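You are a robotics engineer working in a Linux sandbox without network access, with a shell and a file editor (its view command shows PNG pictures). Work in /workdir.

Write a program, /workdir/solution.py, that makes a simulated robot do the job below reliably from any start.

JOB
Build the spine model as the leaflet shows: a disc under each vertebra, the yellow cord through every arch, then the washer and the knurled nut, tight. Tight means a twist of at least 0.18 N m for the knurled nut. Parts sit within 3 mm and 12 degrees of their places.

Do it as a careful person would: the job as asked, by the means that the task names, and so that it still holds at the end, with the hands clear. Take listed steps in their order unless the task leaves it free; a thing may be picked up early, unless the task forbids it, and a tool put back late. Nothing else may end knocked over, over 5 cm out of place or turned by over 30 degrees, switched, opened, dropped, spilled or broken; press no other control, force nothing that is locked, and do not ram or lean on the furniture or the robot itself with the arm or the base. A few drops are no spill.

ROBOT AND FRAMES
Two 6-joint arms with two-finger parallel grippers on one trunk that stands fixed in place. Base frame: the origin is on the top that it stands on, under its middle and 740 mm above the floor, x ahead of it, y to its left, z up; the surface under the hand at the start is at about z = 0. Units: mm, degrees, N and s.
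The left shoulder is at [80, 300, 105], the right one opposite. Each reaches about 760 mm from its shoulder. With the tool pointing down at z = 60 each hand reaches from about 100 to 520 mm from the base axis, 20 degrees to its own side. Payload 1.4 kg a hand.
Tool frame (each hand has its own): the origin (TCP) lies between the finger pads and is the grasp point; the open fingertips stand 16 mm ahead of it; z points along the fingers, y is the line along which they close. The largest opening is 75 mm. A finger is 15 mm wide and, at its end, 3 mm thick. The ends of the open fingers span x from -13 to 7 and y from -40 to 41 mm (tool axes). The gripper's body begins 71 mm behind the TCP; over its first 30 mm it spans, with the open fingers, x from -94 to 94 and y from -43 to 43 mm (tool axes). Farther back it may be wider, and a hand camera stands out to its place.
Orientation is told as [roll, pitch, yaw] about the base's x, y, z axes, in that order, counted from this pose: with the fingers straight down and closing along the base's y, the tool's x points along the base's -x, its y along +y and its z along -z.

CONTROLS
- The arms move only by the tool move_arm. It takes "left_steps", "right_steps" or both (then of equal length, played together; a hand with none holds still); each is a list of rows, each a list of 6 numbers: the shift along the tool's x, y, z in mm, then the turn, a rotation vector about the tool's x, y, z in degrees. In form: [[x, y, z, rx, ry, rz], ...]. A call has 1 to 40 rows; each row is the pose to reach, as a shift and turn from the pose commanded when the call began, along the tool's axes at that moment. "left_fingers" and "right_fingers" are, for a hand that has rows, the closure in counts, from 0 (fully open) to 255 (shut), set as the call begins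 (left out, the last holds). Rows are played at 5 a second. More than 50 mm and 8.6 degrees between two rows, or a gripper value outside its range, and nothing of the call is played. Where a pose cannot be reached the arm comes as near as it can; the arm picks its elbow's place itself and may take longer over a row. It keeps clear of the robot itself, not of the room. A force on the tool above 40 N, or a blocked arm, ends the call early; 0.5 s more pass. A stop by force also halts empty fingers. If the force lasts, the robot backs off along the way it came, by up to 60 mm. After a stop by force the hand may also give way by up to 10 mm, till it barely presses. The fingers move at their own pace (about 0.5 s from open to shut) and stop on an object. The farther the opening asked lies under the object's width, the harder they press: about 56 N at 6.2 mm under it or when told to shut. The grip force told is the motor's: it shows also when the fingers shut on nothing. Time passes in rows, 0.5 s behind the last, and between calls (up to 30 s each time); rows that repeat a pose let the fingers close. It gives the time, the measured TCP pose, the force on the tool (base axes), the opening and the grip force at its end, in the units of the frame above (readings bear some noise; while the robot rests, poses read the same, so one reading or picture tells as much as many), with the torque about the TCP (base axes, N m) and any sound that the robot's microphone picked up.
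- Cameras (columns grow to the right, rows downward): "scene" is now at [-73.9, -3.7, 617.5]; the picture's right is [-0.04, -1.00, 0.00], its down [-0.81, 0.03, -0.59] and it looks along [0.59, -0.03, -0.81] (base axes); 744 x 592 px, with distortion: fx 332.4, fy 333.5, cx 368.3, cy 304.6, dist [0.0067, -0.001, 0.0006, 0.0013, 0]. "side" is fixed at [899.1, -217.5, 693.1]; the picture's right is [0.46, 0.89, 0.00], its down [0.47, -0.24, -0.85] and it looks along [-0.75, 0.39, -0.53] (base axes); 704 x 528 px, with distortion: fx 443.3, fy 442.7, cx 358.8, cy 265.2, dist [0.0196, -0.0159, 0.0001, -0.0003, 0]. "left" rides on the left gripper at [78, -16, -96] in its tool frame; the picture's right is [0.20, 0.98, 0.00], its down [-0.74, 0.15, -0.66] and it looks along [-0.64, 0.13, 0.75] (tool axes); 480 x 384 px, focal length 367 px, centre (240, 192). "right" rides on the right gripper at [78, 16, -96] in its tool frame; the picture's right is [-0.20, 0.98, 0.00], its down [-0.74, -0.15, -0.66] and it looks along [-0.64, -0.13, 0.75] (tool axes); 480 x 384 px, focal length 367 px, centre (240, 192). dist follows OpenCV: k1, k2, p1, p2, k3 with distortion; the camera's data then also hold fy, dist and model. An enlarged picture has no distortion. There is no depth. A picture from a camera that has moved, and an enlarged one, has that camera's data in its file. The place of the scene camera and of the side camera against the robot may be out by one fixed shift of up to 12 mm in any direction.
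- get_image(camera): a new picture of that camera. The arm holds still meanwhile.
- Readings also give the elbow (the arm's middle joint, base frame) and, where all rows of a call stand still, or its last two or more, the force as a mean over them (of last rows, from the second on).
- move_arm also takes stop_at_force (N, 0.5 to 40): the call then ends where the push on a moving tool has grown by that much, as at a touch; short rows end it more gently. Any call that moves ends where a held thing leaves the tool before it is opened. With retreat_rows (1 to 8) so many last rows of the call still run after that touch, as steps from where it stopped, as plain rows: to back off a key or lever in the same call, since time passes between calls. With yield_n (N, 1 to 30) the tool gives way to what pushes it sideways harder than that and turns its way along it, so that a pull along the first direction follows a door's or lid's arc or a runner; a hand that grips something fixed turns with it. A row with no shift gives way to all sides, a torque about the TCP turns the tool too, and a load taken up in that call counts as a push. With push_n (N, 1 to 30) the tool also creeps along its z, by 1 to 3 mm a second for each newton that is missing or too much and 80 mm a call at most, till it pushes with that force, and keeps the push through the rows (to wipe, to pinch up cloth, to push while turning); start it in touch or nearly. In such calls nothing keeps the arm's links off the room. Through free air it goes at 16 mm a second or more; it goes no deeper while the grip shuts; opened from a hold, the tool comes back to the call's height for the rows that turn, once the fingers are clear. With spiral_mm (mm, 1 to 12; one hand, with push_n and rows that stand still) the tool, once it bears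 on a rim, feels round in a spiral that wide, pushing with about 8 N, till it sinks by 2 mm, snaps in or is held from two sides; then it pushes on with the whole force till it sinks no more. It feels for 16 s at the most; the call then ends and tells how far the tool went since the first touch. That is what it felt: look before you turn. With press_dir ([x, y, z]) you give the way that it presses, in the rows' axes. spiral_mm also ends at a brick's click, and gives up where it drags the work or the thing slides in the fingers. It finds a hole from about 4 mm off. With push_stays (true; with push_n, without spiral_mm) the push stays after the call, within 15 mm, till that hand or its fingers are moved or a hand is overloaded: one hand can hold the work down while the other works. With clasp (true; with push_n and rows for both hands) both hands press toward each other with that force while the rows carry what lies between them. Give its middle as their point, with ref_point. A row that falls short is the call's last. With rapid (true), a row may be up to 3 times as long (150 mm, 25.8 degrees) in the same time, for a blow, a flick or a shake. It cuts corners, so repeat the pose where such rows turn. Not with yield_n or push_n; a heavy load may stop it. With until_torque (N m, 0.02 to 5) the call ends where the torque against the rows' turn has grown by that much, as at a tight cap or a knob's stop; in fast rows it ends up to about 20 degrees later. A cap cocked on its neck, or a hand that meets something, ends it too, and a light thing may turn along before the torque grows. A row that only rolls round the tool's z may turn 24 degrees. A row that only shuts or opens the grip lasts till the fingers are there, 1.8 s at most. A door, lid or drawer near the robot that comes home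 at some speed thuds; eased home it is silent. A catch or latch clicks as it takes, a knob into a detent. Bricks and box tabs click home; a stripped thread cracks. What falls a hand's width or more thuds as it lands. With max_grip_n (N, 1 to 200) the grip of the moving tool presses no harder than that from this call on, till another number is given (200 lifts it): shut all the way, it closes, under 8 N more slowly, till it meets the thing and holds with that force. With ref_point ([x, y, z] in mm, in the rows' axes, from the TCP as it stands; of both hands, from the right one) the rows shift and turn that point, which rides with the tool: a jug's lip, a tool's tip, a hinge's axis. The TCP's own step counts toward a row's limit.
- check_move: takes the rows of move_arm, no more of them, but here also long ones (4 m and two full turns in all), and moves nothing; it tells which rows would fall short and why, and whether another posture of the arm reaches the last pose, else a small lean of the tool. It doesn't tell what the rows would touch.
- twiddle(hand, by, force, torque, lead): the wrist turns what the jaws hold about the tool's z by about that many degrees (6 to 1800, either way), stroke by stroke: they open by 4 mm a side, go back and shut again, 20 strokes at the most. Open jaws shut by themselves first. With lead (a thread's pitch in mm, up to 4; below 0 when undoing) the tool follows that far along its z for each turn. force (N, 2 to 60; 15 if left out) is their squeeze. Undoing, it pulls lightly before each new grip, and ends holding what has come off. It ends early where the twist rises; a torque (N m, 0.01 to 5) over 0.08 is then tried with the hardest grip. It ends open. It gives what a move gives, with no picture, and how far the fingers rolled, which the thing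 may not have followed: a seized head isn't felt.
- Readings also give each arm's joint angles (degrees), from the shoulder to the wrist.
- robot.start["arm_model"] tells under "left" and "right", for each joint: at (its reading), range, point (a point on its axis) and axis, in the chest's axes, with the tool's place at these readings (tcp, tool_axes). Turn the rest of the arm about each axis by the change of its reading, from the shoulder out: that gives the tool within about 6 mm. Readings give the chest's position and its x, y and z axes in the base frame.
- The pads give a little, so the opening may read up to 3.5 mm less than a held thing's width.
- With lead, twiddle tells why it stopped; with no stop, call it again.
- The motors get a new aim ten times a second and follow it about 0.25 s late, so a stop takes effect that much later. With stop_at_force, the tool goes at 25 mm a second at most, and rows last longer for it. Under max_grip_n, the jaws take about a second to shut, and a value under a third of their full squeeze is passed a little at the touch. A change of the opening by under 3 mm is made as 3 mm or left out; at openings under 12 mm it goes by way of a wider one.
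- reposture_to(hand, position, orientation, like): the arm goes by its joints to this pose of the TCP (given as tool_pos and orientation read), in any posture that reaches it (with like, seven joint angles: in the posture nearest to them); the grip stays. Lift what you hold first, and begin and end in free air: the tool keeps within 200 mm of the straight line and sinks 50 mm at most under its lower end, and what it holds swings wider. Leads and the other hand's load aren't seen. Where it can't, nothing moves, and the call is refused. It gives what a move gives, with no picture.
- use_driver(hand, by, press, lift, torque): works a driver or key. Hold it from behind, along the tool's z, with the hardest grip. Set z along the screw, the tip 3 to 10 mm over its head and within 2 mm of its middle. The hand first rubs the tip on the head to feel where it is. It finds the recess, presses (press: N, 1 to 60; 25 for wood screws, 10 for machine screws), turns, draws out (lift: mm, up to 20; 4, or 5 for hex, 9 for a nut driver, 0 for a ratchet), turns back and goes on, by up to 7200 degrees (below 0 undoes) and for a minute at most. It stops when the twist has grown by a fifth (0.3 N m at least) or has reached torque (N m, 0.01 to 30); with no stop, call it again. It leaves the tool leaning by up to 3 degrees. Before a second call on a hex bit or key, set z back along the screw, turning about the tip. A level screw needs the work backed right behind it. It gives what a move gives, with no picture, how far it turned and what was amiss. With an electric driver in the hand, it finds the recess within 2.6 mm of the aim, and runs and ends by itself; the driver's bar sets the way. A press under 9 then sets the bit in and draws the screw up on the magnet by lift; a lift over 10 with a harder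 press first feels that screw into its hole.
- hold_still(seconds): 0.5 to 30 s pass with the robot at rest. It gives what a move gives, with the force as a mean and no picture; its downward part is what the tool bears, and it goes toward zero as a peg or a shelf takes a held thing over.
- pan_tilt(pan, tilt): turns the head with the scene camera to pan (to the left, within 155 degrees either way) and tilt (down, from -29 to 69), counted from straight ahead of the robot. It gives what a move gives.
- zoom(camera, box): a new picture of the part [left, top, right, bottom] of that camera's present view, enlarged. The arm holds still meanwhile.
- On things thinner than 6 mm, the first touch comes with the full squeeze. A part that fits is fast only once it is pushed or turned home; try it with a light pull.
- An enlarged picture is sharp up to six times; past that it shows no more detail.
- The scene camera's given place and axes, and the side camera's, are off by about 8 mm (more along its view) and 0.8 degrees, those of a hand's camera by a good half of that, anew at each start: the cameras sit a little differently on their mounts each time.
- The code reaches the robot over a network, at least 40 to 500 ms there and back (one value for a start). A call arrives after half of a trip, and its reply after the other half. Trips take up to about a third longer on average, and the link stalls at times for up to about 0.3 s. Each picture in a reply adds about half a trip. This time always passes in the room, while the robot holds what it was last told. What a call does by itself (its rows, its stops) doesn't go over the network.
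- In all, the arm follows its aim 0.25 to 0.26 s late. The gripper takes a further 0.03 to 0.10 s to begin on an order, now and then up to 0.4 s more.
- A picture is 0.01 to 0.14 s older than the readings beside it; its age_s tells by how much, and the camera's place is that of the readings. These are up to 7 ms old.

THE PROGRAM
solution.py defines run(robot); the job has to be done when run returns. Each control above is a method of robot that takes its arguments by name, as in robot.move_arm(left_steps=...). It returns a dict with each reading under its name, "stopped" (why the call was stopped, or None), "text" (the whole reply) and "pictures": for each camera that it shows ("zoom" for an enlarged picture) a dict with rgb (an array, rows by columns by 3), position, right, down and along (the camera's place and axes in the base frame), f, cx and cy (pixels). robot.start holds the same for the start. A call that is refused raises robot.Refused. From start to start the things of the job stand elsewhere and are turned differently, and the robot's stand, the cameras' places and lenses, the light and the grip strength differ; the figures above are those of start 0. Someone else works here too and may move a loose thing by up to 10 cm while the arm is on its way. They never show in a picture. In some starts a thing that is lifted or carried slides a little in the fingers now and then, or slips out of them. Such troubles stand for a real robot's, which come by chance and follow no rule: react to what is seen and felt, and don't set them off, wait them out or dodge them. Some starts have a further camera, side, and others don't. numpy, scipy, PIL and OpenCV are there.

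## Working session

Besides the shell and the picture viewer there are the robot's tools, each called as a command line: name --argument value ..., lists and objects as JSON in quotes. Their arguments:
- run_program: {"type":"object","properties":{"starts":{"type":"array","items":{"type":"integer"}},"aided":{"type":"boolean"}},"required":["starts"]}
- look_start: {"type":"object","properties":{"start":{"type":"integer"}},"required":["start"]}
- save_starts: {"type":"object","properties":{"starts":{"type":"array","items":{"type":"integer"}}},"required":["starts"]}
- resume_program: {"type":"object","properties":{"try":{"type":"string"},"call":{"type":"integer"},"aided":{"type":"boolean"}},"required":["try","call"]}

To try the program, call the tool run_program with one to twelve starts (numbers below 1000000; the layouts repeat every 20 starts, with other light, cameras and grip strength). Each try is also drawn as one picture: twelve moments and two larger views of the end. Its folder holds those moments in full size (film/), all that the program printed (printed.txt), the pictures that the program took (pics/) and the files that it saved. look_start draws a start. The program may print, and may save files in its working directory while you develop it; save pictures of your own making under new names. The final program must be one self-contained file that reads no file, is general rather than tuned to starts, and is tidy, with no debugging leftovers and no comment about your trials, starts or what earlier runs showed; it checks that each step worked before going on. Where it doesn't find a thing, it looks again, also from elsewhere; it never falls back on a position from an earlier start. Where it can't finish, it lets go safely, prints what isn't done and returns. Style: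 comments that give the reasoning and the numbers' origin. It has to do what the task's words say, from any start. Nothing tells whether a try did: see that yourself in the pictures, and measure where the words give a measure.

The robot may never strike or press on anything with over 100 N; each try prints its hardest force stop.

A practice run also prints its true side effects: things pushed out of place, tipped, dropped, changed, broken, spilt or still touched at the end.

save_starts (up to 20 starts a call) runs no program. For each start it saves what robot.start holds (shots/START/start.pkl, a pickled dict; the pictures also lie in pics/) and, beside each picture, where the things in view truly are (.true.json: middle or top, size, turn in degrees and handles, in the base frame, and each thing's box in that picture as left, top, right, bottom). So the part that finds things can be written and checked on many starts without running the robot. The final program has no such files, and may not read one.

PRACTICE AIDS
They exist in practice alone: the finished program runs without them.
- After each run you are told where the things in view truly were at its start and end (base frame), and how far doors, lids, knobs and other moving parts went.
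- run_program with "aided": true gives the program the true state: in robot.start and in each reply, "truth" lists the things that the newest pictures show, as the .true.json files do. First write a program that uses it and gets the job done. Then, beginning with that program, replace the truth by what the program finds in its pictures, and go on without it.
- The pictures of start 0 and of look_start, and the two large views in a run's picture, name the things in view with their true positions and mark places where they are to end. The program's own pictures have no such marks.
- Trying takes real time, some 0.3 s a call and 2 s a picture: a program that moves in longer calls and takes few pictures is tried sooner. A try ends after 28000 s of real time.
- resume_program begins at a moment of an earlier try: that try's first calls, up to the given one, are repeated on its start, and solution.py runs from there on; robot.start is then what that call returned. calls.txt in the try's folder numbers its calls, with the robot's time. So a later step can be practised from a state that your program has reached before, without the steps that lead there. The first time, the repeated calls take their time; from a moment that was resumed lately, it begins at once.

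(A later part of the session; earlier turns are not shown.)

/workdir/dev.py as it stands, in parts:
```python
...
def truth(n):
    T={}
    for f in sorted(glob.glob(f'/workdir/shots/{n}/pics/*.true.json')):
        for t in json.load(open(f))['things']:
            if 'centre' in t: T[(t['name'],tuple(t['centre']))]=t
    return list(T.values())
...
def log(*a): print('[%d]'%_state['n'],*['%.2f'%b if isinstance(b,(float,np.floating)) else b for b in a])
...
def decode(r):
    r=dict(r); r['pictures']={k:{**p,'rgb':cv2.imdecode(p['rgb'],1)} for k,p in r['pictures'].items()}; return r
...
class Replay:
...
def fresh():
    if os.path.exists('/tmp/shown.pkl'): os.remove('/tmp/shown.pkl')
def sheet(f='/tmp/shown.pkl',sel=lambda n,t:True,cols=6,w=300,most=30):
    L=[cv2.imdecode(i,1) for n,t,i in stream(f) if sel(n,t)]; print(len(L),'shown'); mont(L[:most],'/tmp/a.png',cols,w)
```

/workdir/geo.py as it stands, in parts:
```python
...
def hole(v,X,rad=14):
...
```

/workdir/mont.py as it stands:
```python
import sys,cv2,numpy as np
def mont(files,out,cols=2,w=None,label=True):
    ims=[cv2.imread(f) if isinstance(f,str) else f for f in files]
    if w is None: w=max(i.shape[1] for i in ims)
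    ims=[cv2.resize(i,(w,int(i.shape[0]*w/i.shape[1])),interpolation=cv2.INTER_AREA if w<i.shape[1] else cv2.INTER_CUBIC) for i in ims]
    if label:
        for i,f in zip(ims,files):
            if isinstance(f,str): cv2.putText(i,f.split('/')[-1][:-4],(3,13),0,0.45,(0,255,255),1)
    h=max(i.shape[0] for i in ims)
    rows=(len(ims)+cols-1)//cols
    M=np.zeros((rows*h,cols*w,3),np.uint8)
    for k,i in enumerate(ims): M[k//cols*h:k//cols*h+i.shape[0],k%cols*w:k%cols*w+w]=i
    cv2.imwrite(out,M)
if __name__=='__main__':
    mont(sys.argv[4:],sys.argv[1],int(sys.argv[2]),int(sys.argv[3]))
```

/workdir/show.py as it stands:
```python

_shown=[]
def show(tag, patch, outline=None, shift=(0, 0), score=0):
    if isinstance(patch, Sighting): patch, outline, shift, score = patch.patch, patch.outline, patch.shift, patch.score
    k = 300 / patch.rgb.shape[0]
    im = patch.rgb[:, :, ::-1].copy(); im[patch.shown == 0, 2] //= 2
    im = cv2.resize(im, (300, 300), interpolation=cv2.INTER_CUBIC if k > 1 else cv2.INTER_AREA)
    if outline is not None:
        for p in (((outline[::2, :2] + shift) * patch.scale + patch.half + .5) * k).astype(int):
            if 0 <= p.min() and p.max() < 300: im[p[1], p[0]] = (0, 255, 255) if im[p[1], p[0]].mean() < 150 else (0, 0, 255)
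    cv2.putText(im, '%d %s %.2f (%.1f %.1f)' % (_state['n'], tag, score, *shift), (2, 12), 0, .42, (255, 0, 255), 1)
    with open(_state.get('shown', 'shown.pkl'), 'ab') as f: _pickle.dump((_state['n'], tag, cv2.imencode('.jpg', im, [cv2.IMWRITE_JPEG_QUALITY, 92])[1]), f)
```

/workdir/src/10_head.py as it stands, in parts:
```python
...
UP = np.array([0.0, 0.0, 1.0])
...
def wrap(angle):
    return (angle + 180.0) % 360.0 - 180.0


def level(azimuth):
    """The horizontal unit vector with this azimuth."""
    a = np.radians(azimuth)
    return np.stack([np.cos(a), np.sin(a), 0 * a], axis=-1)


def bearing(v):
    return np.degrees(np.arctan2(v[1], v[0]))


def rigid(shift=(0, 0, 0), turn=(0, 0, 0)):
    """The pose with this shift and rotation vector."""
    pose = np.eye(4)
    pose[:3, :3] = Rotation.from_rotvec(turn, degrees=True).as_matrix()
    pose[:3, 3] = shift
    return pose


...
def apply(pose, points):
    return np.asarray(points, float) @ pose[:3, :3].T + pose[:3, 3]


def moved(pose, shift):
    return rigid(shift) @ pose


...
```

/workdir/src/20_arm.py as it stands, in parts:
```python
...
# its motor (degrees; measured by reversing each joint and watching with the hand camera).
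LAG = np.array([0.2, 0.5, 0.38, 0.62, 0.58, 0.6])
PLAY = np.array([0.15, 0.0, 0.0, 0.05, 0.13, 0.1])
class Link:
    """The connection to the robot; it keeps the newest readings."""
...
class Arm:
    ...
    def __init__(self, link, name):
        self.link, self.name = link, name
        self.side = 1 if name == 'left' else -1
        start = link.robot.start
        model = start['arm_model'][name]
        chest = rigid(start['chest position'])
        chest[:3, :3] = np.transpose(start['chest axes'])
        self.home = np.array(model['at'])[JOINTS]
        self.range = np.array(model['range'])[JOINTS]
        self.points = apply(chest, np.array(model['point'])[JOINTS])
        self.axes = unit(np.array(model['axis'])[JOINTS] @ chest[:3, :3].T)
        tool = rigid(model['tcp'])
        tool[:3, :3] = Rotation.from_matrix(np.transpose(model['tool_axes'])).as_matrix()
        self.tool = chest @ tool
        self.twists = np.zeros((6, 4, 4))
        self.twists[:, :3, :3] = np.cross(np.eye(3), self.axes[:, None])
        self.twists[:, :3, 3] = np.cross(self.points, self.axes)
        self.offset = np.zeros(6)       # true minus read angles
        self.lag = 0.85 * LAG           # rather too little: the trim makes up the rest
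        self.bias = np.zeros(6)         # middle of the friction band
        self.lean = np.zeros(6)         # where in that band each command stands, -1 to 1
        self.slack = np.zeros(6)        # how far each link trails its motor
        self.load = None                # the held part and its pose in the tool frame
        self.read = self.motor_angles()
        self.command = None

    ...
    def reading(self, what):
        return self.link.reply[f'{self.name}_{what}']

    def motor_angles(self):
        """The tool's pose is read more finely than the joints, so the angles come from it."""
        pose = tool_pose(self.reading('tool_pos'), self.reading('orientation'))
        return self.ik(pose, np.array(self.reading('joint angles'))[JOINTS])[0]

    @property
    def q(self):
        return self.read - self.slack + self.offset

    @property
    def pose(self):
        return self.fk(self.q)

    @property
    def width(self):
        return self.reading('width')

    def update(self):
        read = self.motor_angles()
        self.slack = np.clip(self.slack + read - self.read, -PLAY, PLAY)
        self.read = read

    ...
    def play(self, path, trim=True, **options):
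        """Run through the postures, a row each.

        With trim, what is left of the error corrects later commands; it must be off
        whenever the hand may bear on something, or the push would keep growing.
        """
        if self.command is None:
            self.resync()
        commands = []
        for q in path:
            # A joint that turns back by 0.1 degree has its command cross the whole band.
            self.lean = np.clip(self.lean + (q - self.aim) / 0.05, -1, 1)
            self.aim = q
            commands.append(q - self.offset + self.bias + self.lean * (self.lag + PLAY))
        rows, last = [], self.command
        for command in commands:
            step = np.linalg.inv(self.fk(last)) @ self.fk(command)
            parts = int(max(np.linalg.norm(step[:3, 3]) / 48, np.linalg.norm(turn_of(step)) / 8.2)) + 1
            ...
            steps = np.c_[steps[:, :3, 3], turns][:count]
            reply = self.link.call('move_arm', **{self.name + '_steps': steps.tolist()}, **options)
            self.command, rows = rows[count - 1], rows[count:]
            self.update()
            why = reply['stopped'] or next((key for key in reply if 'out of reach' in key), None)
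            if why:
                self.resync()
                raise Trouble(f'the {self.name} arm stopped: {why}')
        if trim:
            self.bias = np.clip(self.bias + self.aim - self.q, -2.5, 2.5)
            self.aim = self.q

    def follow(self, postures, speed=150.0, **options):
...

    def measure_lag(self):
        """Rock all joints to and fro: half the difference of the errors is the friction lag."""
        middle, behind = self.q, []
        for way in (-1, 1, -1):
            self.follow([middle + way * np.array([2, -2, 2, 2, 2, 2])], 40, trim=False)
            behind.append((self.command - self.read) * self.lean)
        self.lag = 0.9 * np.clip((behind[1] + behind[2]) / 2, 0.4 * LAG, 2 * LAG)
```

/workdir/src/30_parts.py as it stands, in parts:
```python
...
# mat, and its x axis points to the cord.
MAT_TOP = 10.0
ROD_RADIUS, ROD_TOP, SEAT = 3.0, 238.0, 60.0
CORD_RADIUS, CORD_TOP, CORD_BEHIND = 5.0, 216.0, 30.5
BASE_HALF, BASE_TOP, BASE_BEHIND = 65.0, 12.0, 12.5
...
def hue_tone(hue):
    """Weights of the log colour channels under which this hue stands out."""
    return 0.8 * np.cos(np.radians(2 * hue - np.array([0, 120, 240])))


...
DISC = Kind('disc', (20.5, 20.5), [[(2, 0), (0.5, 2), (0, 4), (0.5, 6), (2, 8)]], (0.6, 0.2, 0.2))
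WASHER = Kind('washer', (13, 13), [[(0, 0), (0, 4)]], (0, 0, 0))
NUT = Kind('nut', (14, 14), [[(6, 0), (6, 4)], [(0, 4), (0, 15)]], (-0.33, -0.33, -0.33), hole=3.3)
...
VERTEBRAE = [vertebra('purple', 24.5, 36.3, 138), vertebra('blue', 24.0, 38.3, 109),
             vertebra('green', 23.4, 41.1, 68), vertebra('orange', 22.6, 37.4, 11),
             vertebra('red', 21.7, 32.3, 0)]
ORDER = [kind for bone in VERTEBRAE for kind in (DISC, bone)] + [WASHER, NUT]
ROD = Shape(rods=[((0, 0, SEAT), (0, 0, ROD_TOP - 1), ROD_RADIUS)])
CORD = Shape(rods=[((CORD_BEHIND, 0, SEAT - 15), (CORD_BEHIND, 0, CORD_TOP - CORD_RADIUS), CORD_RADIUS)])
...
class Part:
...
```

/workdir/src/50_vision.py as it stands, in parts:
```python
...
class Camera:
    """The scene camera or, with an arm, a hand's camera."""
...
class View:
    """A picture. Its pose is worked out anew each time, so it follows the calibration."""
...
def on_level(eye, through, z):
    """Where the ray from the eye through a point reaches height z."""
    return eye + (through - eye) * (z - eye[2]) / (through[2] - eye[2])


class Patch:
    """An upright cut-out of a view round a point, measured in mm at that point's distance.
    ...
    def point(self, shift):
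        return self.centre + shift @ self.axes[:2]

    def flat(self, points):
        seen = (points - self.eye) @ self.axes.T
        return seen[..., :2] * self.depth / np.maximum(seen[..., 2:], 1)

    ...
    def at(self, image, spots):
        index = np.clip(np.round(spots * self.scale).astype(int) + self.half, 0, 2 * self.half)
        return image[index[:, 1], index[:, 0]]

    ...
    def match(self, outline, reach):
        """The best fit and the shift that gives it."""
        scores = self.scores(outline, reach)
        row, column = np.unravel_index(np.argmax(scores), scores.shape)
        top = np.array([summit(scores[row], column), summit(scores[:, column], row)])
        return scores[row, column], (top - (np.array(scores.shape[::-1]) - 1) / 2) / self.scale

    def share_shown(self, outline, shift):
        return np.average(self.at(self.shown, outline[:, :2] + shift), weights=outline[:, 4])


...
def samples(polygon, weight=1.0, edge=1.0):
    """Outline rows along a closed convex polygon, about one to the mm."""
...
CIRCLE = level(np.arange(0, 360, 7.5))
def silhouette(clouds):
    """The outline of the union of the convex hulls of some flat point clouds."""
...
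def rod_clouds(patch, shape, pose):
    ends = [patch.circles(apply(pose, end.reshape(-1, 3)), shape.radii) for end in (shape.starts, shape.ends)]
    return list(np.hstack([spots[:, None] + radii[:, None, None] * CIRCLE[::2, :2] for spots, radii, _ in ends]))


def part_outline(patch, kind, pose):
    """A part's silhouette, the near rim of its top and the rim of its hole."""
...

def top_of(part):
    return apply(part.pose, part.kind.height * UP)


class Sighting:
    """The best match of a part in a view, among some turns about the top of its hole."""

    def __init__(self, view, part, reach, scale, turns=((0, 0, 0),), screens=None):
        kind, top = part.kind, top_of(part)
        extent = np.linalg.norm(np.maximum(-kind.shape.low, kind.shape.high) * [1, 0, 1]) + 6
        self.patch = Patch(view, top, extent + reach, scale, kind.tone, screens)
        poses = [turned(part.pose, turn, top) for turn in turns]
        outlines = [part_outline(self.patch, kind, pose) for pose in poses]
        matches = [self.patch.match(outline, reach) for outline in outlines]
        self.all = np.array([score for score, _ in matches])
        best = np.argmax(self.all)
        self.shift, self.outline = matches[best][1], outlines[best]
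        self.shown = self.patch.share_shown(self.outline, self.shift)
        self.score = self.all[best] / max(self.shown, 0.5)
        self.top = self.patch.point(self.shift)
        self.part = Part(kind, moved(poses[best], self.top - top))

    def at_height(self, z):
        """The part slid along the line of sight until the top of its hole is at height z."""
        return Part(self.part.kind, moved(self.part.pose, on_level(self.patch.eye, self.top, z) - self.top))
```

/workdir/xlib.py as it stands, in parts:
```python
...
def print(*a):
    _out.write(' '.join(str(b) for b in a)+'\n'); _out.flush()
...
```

View /tmp/a.png

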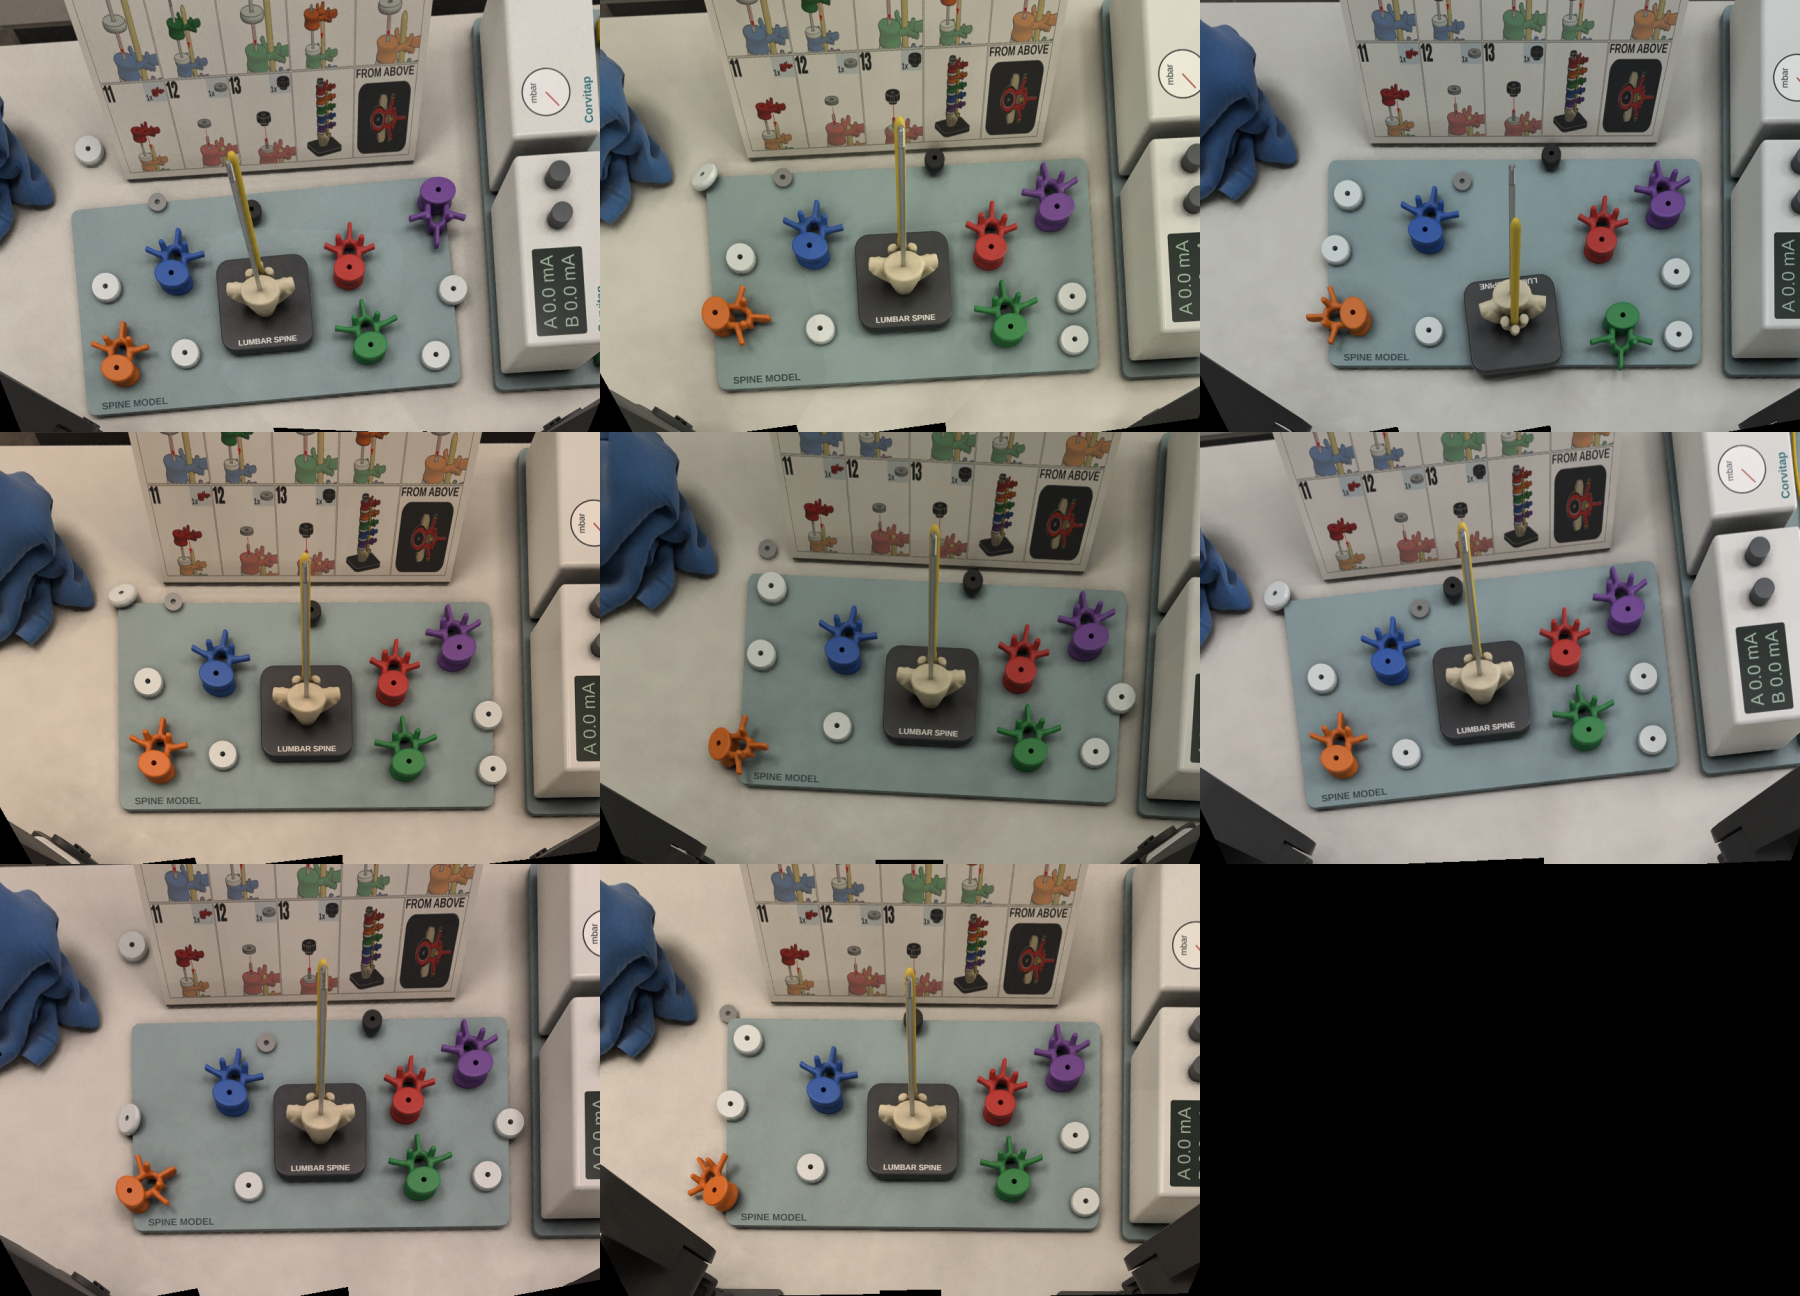

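```bash
cd /workdir/src && python3 - <<'E'
s=open('20_arm.py').read()
s=s[:s.index('    def measure_lag')].rstrip()+'\n\n'
s=s.replace('''        self.lag = 0.85 * LAG           # rather too little: the trim makes up the rest
        self.bias = np.zeros(6)         # middle of the friction band
''','''        self.bias = np.zeros(6)         # middle of the friction band
        self.lag = LAG.copy()           # half its width
        self.doubt = np.tile(np.diag([0.4, 0.2]) ** 2, (6, 1, 1))       # covariance of these two
''')
s=s.replace('''        if trim:
            self.bias = np.clip(self.bias + self.aim - self.q, -2.5, 2.5)
            self.aim = self.q
''','''        # Bias and lag drift with the posture, by about 0.2 and 0.06 degree over 40 degrees.
        self.doubt += np.diag([0.2, 0.06]) ** 2 * (np.abs(self.q - before).max() + 1) / 40
        if trim:
            self.trim()

    def trim(self):
        """Share the error left on each joint between its bias and its lag (a Kalman step)."""
        weights = np.c_[np.ones(6), self.lean] * (np.abs(self.lean) > 0.99)[:, None]
        spread = np.einsum('jab,jb->ja', self.doubt, weights)
        gain = spread / ((spread * weights).sum(axis=1, keepdims=True) + 0.03 ** 2)
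        log('trim', self.name, self.q, self.lean, self.command - self.read, self.aim - self.q)
        self.bias, self.lag = (np.c_[self.bias, self.lag] + gain * (self.aim - self.q)[:, None]).T
        self.bias, self.lag = np.clip(self.bias, -2.5, 2.5), np.clip(self.lag, 0.03, 1.4)
        self.doubt -= gain[:, :, None] * spread[:, None, :]
        self.aim = self.q
''')
s=s.replace("        commands = []\n","        commands, before = [], self.q\n")
s=s.replace("LAG = np.array([0.2, 0.5, 0.38, 0.62, 0.58, 0.6])","LAG = np.array([0.2, 0.4, 0.4, 0.7, 0.5, 0.4])")
open('20_arm.py','w').write(s)

s=open('50_vision.py').read()
s=s[:s.index('def top_of(part):')]+'''class Sighting:
    """A part's match in one view, sought up to reach mm from where it is expected."""

    def __init__(self, view, part, reach, scale, screens=None):
        self.kind, self.reach = part.kind, reach
        shape = part.kind.shape
        extent = np.linalg.norm(np.maximum(-shape.low, shape.high) * [1, 0, 1]) + 6
        self.patch = Patch(view, part.top, extent + reach, scale, part.kind.tone, screens)
        self.fit(part.pose)

    def fit(self, pose):
        """Match the part as it is turned in this pose."""
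        part = Part(self.kind, pose).with_top(self.patch.centre)
        self.outline = part_outline(self.patch, self.kind, part.pose)
        score, self.shift = self.patch.match(self.outline, self.reach)
        self.shown = self.patch.share_shown(self.outline, self.shift)
        self.score = score / max(self.shown, 0.5)
        self.part = part.with_top(self.patch.point(self.shift))
        return score

    def at_height(self, z):
        """The part slid along the line of sight until its top is at height z."""
        return self.part.with_top(on_level(self.patch.eye, self.part.top, z))

    def colour(self, radius):
        """Median hue, saturation and value on a circle round the hole."""
        spots = self.patch.flat(apply(self.part.pose, CIRCLE * radius + self.kind.height * UP))
        shown = self.patch.at(self.patch.shown, spots) > 0
        rgb = np.median(self.patch.at(self.patch.rgb, spots[shown] if shown.any() else spots), axis=0)
        return cv2.cvtColor(np.uint8([[rgb]]), cv2.COLOR_RGB2HSV)[0, 0].astype(float)

    def convinces(self, least=0.42):
        """Whether the outline fits and the top has the right colour."""
        hue, saturation, value = self.colour(9)
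        if self.kind.hue is not None:
            nearest = min(VERTEBRAE, key=lambda kind: abs(wrap(2 * (kind.hue - hue))))
            return self.score > least and saturation > 80 and nearest is self.kind
        dark = value < 0.62 * self.colour(self.kind.radius + 5)[2]
        return self.score > least and (dark if self.kind is NUT else not dark and saturation < 80)


def orient(sightings, axes, steps):
    """Turn a part about these axes, by ever finer steps, while its sightings fit it better."""
    def total(pose):
        return np.mean([sighting.fit(pose) for sighting in sightings])

    best = sightings[0].part.pose
    score = total(best)
    for step in steps:
        for _ in range(4):
            poses = [rigid(turn=way * step * np.array(axis)) @ best for axis in axes for way in (-1, 1)]
            scores = [total(pose) for pose in poses]
            if max(scores) <= score:
                break
            best, score = poses[np.argmax(scores)], max(scores)
    return total(best)


def find_yaw(sighting):
    poses = [rigid(turn=yaw * UP) for yaw in range(0, 360, 12)]
    sighting.fit(max(poses, key=sighting.fit))


def find_attitude(sightings, may_lean):
    """Refine a lying part's turn; it counts as leaning only if that fits clearly better."""
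    yaw = [UP] if sightings[0].kind in VERTEBRAE else []
    first = sightings[0].part
    for sighting in sightings:
        sighting.fit(rigid(turn=first.yaw * UP))
    flat_score = orient(sightings, yaw, (6, 3, 1.5) if yaw else ())
    best = sightings[0].part.pose
    if may_lean:
        leaning = [first.pose] + [rigid(turn=22 * axis) @ best for axis in level(np.arange(0, 360, 45))]
        sightings[0].fit(max(leaning, key=lambda pose: sum(sighting.fit(pose) for sighting in sightings)))
        score = orient(sightings, yaw + [(1, 0, 0), (0, 1, 0)], (8, 4, 2))
        if score > flat_score + 0.04 and sightings[0].part.slope > 9:
            best = sightings[0].part.pose
    for sighting in sightings:
        sighting.fit(best)


class Plan:
    """Several views joined into one that looks straight down."""

    pose = rigid((-1e3, 0, 1e6))

    def __init__(self, views):
        self.views = views

    def border(self, points):
        return np.max([view.border(points) for view in self.views], axis=0)

    def colours(self, points):
        best = np.argmax([view.border(points) for view in self.views], axis=0)
        return np.choose(best[..., None], [view.colours(points) for view in self.views])

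    def view_of(self, point):
        return max(self.views, key=lambda view: view.border(point))


def find_plate(plan, near, half_sides, corner, tone, yaws, reach, scale):
    """Fit and pose of a level rectangle with round corners."""
    patch = Patch(plan, near, np.hypot(*half_sides) + reach + 4, scale, np.float32(tone))
    rim = CIRCLE * corner + np.sign(CIRCLE + 1e-6) * [half_sides[0] - corner, half_sides[1] - corner, 0]
    fits = [(*patch.match(silhouette([patch.flat(apply(rigid(near, yaw * UP), rim))]), reach), yaw) for yaw in yaws]
    score, shift, yaw = max(fits, key=lambda fit: fit[0])
    return score, rigid(patch.point(shift), yaw * UP)


def find_cord_tip(view, stand, reach, scale, screens=None):
    """Patch, fit and shift of the cord's last 35 mm."""
    patch = Patch(view, apply(stand, CORD.ends[0]), reach + 34, scale, hue_tone(25), screens)
    outline = silhouette(rod_clouds(patch, CORD, stand))
    outline = outline[outline[:, 1] < 30]
    outline[outline[:, 1] < 0, 4] *= 2          # only the round end tells the height
    score, shift = patch.match(outline, reach)
    show('cord', patch, outline, shift, score)
    return patch, score, shift


def candidates(plan, kind, mat, count):
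    """The likeliest places of a part's top, from its hole and its colour or rim."""
    patch = Patch(plan, apply(mat, [70, 30, kind.height]), 410, 1.0, kind.tone)
    outline = [samples(kind.hole * CIRCLE[:, :2], 3.0, kind is DISC) * [1, 1, -1, -1, 1, 1]]
    if kind.hue is None:
        outline.append(samples((kind.radius - 0.5) * CIRCLE[:, :2]))
    scores = patch.scores(np.vstack(outline), 385)
    if kind.hue is not None:
        hue, saturation, _ = cv2.split(cv2.cvtColor(patch.rgb, cv2.COLOR_RGB2HSV))
        alike = np.clip(1.5 - np.abs(wrap(2.0 * hue - 2 * kind.hue)) / 16, 0, 1) * (saturation > 90)
        scores = scores + cv2.blur(alike, (25, 25))[25:-25, 25:-25] - 0.7
    rows, columns = np.nonzero((scores == ndimage.maximum_filter(scores, 31)) & (scores > 0.12))
    places = patch.point(np.c_[columns, rows] - 385.0)[np.argsort(-scores[rows, columns])]
    # The leaflet, which stands 178 mm behind the mat's middle, shows look-alikes of every part.
    on_mat = apply(np.linalg.inv(mat), places)
    return places[(on_mat[:, 0] < 178) | (np.abs(on_mat[:, 1]) > 205 + 0.15 * (on_mat[:, 0] - 178))][:count]


def inside_mat(mat, point):
    """How far inside the mat's edge a point lies."""
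    return (MAT_HALF - np.abs(apply(np.linalg.inv(mat), point)[..., :2])).min(axis=-1)


def resting(sighting, mat):
    """The sighted part at the height at which it can rest: on the mat, or down on the table."""
    part = sighting.part
    balls = part.kind.shape.balls()
    above_lowest = part.top[2] - (apply(part.pose, balls[:, :3])[:, 2] - balls[:, 3]).min()
    high = sighting.at_height(MAT_TOP + above_lowest)
    return high if inside_mat(mat, high.place) > (-4 if part.slope < 5 else 25) else sighting.at_height(above_lowest)


def find_parts(plan, kind, mat, stand):
    """Sightings of all parts of a kind that lie about, the most convincing first."""
    found = []
    for top in candidates(plan, kind, mat, {DISC: 12, WASHER: 6, NUT: 6}.get(kind, 2)):
        sighting = Sighting(plan.view_of(top), Part(kind, np.eye(4)).with_top(top), 8, 1.2, stand_balls(stand))
        if kind in VERTEBRAE:
            find_yaw(sighting)
        find_attitude([sighting], sighting.convinces(0.15) and inside_mat(mat, top) < 30)
        show(kind.name + ('+' if sighting.convinces() else '-'), sighting)
        if sighting.convinces():
            found.append(sighting)
    return sorted(found, key=lambda sighting: -sighting.score)


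def stand_balls(stand):
    """Centres and radii of balls along rod and cord, which hide what lies behind them."""
    balls = [(spot, shape.radii[0]) for shape in (ROD, CORD) for spot in np.linspace(shape.starts[0], shape.ends[0], 45)]
    return apply(stand, [spot for spot, _ in balls]), np.array([radius for _, radius in balls])

'''
open('50_vision.py','w').write(s)
s=open('30_parts.py').read()
s=s.replace("MAT_TOP = 10.0\n","MAT_TOP, MAT_HALF = 10.0, np.array([150.0, 270.0])\n")
s=s.replace('''    @property
    def yaw(self):''','''    @property
    def top(self):
        return apply(self.pose, self.kind.height * UP)

    def with_top(self, top):
        return Part(self.kind, moved(self.pose, top - self.top))

    @property
    def yaw(self):''')
open('30_parts.py','w').write(s)
E
cd /workdir; cat >> dev.py <<'E'
def true_parts(n):
    out=[]
    for t in truth(n%20):
        k=next((k for k in ORDER if k.name in t['name']),None)
        if k is None: continue
        c=np.array(t['centre'],float)
        if k in VERTEBRAE: c-=26.5*level(t['yaw']+90)
        out.append((k,c,wrap(t['yaw']+90),t['tilt']))
    return out
def miss(n,part):
    m=(part.place+part.top)/2
    k,c,yaw,tilt=min((t for t in true_parts(n) if t[0] is part.kind),key=lambda t:np.linalg.norm(t[1]-m))
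    return m-c,(wrap(part.yaw-yaw) if k in VERTEBRAE else 0),tilt
E
cat > /tmp/f.py <<'E'
import sys,time; sys.path.insert(0,'/workdir')
from dev import *
fresh()
for n in (0,2,4,7,10,12,13,14):
    R=Replay(f'010_start{n}'); L=Link(R); cam=Camera(L,'scene'); V=[View(cam,decode(c[2])['pictures']['zoom']) for c in R.calls if c[0]=='zoom']
    plan=Plan(V[:6]); t=time.time()
    s1,mat=find_plate(plan,(330,10,10),MAT_HALF,12,(-2,1,1),np.arange(-15,16),120,.4)
    s2,base=find_plate(plan,apply(mat,[0,0,BASE_TOP]),(BASE_HALF-1,)*2,20,(-.33,)*3,np.arange(-45,45,3),160,.7)
    st=[base@rigid(turn=y*UP)@rigid((-BASE_BEHIND,0,-BASE_TOP)) for y in (0,90,180,270)]
    sc=[find_cord_tip(V[6],s,8,1.5)[1] for s in st]; stand=st[np.argmax(sc)]
    print(n,'mat %.2f'%s1,mat[:2,3],bearing(mat[:3,0]).round(),'base %.2f'%s2,base[:2,3],bearing(stand[:3,0]).round(),np.array(sc),'%.1fs'%(time.time()-t))
    o=[]
    for k in VERTEBRAE+[DISC,WASHER,NUT]:
        o.append(k.name[:3])
        for s in find_parts(plan,k,mat,stand):
            p=resting(s,mat); d,y,tl=miss(n,p); o.append('%.2f/%d'%(s.score,np.linalg.norm(d))+('/y%d'%y if abs(y)>3 else '')+('/t%d:%d'%(p.slope,tl) if tl>3 or p.slope>3 else ''))
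    print('  ',*o,'%.1fs'%(time.time()-t))
    if n==10: sheet(sel=lambda n,t:True,cols=8,w=220,most=40)
    fresh()
E
python3 /tmp/f.py
```

```text
0 mat 0.72 [297.53  81.07] 5.0 base 0.52 [273.12  78.86] 6.0 [0.53 0.21 0.51 0.07] 1.1s
   pur 0.70/12 blu 0.76/13 gre 0.74/13 ora 0.78/13 red 0.80/13 dis 0.90/13 0.90/13 0.90/13 0.86/12 0.66/15 was 0.76/14 nut 0.78/13 15.4s
2 mat 0.55 [330.76  26.16] 3.0 base 0.49 [316.71  26.15] 3.0 [ 0.67 -0.07  0.61  0.26] 1.2s
   pur 0.70/9 blu 0.75/15 gre 0.72/7 ora 0.72/18 red 0.78/9 dis 0.92/14 0.92/6 0.92/6 0.91/17 0.71/21/t26:27 0.44/90/t17:27 was 0.79/18 nut 0.74/13 0.42/396/t24:0 15.0s
4 mat 0.71 [344.47  10.33] 0.0 base 0.54 [240.21  10.94] -174.0 [0.5  0.1  0.91 0.02] 1.1s
   pur 0.73/17 blu 0.79/15 gre 0.70/16 ora 0.78/13 red 0.81/16 dis 0.91/13 0.90/16 0.90/16 0.89/13 0.87/13 was 0.76/16 nut 0.71/17 13.8s
7 mat 0.72 [329.72  22.28] 1.0 base 0.55 [305.62  20.9 ] 0.0 [0.75 0.03 0.62 0.37] 1.1s
   pur 0.74/20 blu 0.77/16 gre 0.76/18 ora 0.79/16 red 0.80/18 dis 0.92/17 0.90/16 0.88/19 0.88/20 0.73/15/t21:21 was 0.76/15 0.59/93 nut 0.67/17 13.1s
10 mat 0.61 [356.21 -15.47] -3.0 base 0.53 [342.5  -13.48] -3.0 [0.73 0.22 0.6  0.11] 1.0s
   pur 0.67/11 blu 0.76/9 gre 0.73/7 ora 0.78/11/t16:17 red 0.76/9 dis 0.92/7 0.91/9 0.91/8 0.88/10 0.85/10 was 0.80/12 0.65/294 0.45/548/t26:0 nut 0.69/12 14.4s
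38 shown
12 mat 0.78 [361.04  57.91] 6.0 base 0.61 [346.53  56.51] 6.0 [ 0.77 -0.04  0.6   0.28] 1.0s
   pur 0.70/14 blu 0.77/12 gre 0.75/12 ora 0.79/11 red 0.80/13 dis 0.92/11 0.92/13 0.91/12 0.90/13 0.80/14/t17:17 was 0.75/13 0.55/228 nut 0.77/14 13.3s
13 mat 0.68 [349.65   1.47] 1.0 base 0.51 [323.8    1.64] 0.0 [ 0.69  0.35  0.63 -0.01] 1.1s
   pur 0.71/17 blu 0.79/16 gre 0.73/17 ora 0.77/15 red 0.78/16 dis 0.92/15 0.91/18 0.87/18 0.79/15/t30:30 0.60/16 was 0.78/16 0.56/224/t17:0 nut 0.83/16 14.2s
14 mat 0.73 [350.17  11.53] -1.0 base 0.58 [324.48  10.9 ] 0.0 [0.68 0.05 0.55 0.05] 1.1s
   pur 0.71/14 blu 0.78/18 gre 0.73/16 ora 0.81/20/t16:18 red 0.77/16 dis 0.91/18 0.90/16 0.89/19 0.89/16 0.85/19 was 0.65/15 nut 0.44/479/t32:0 14.3s
```

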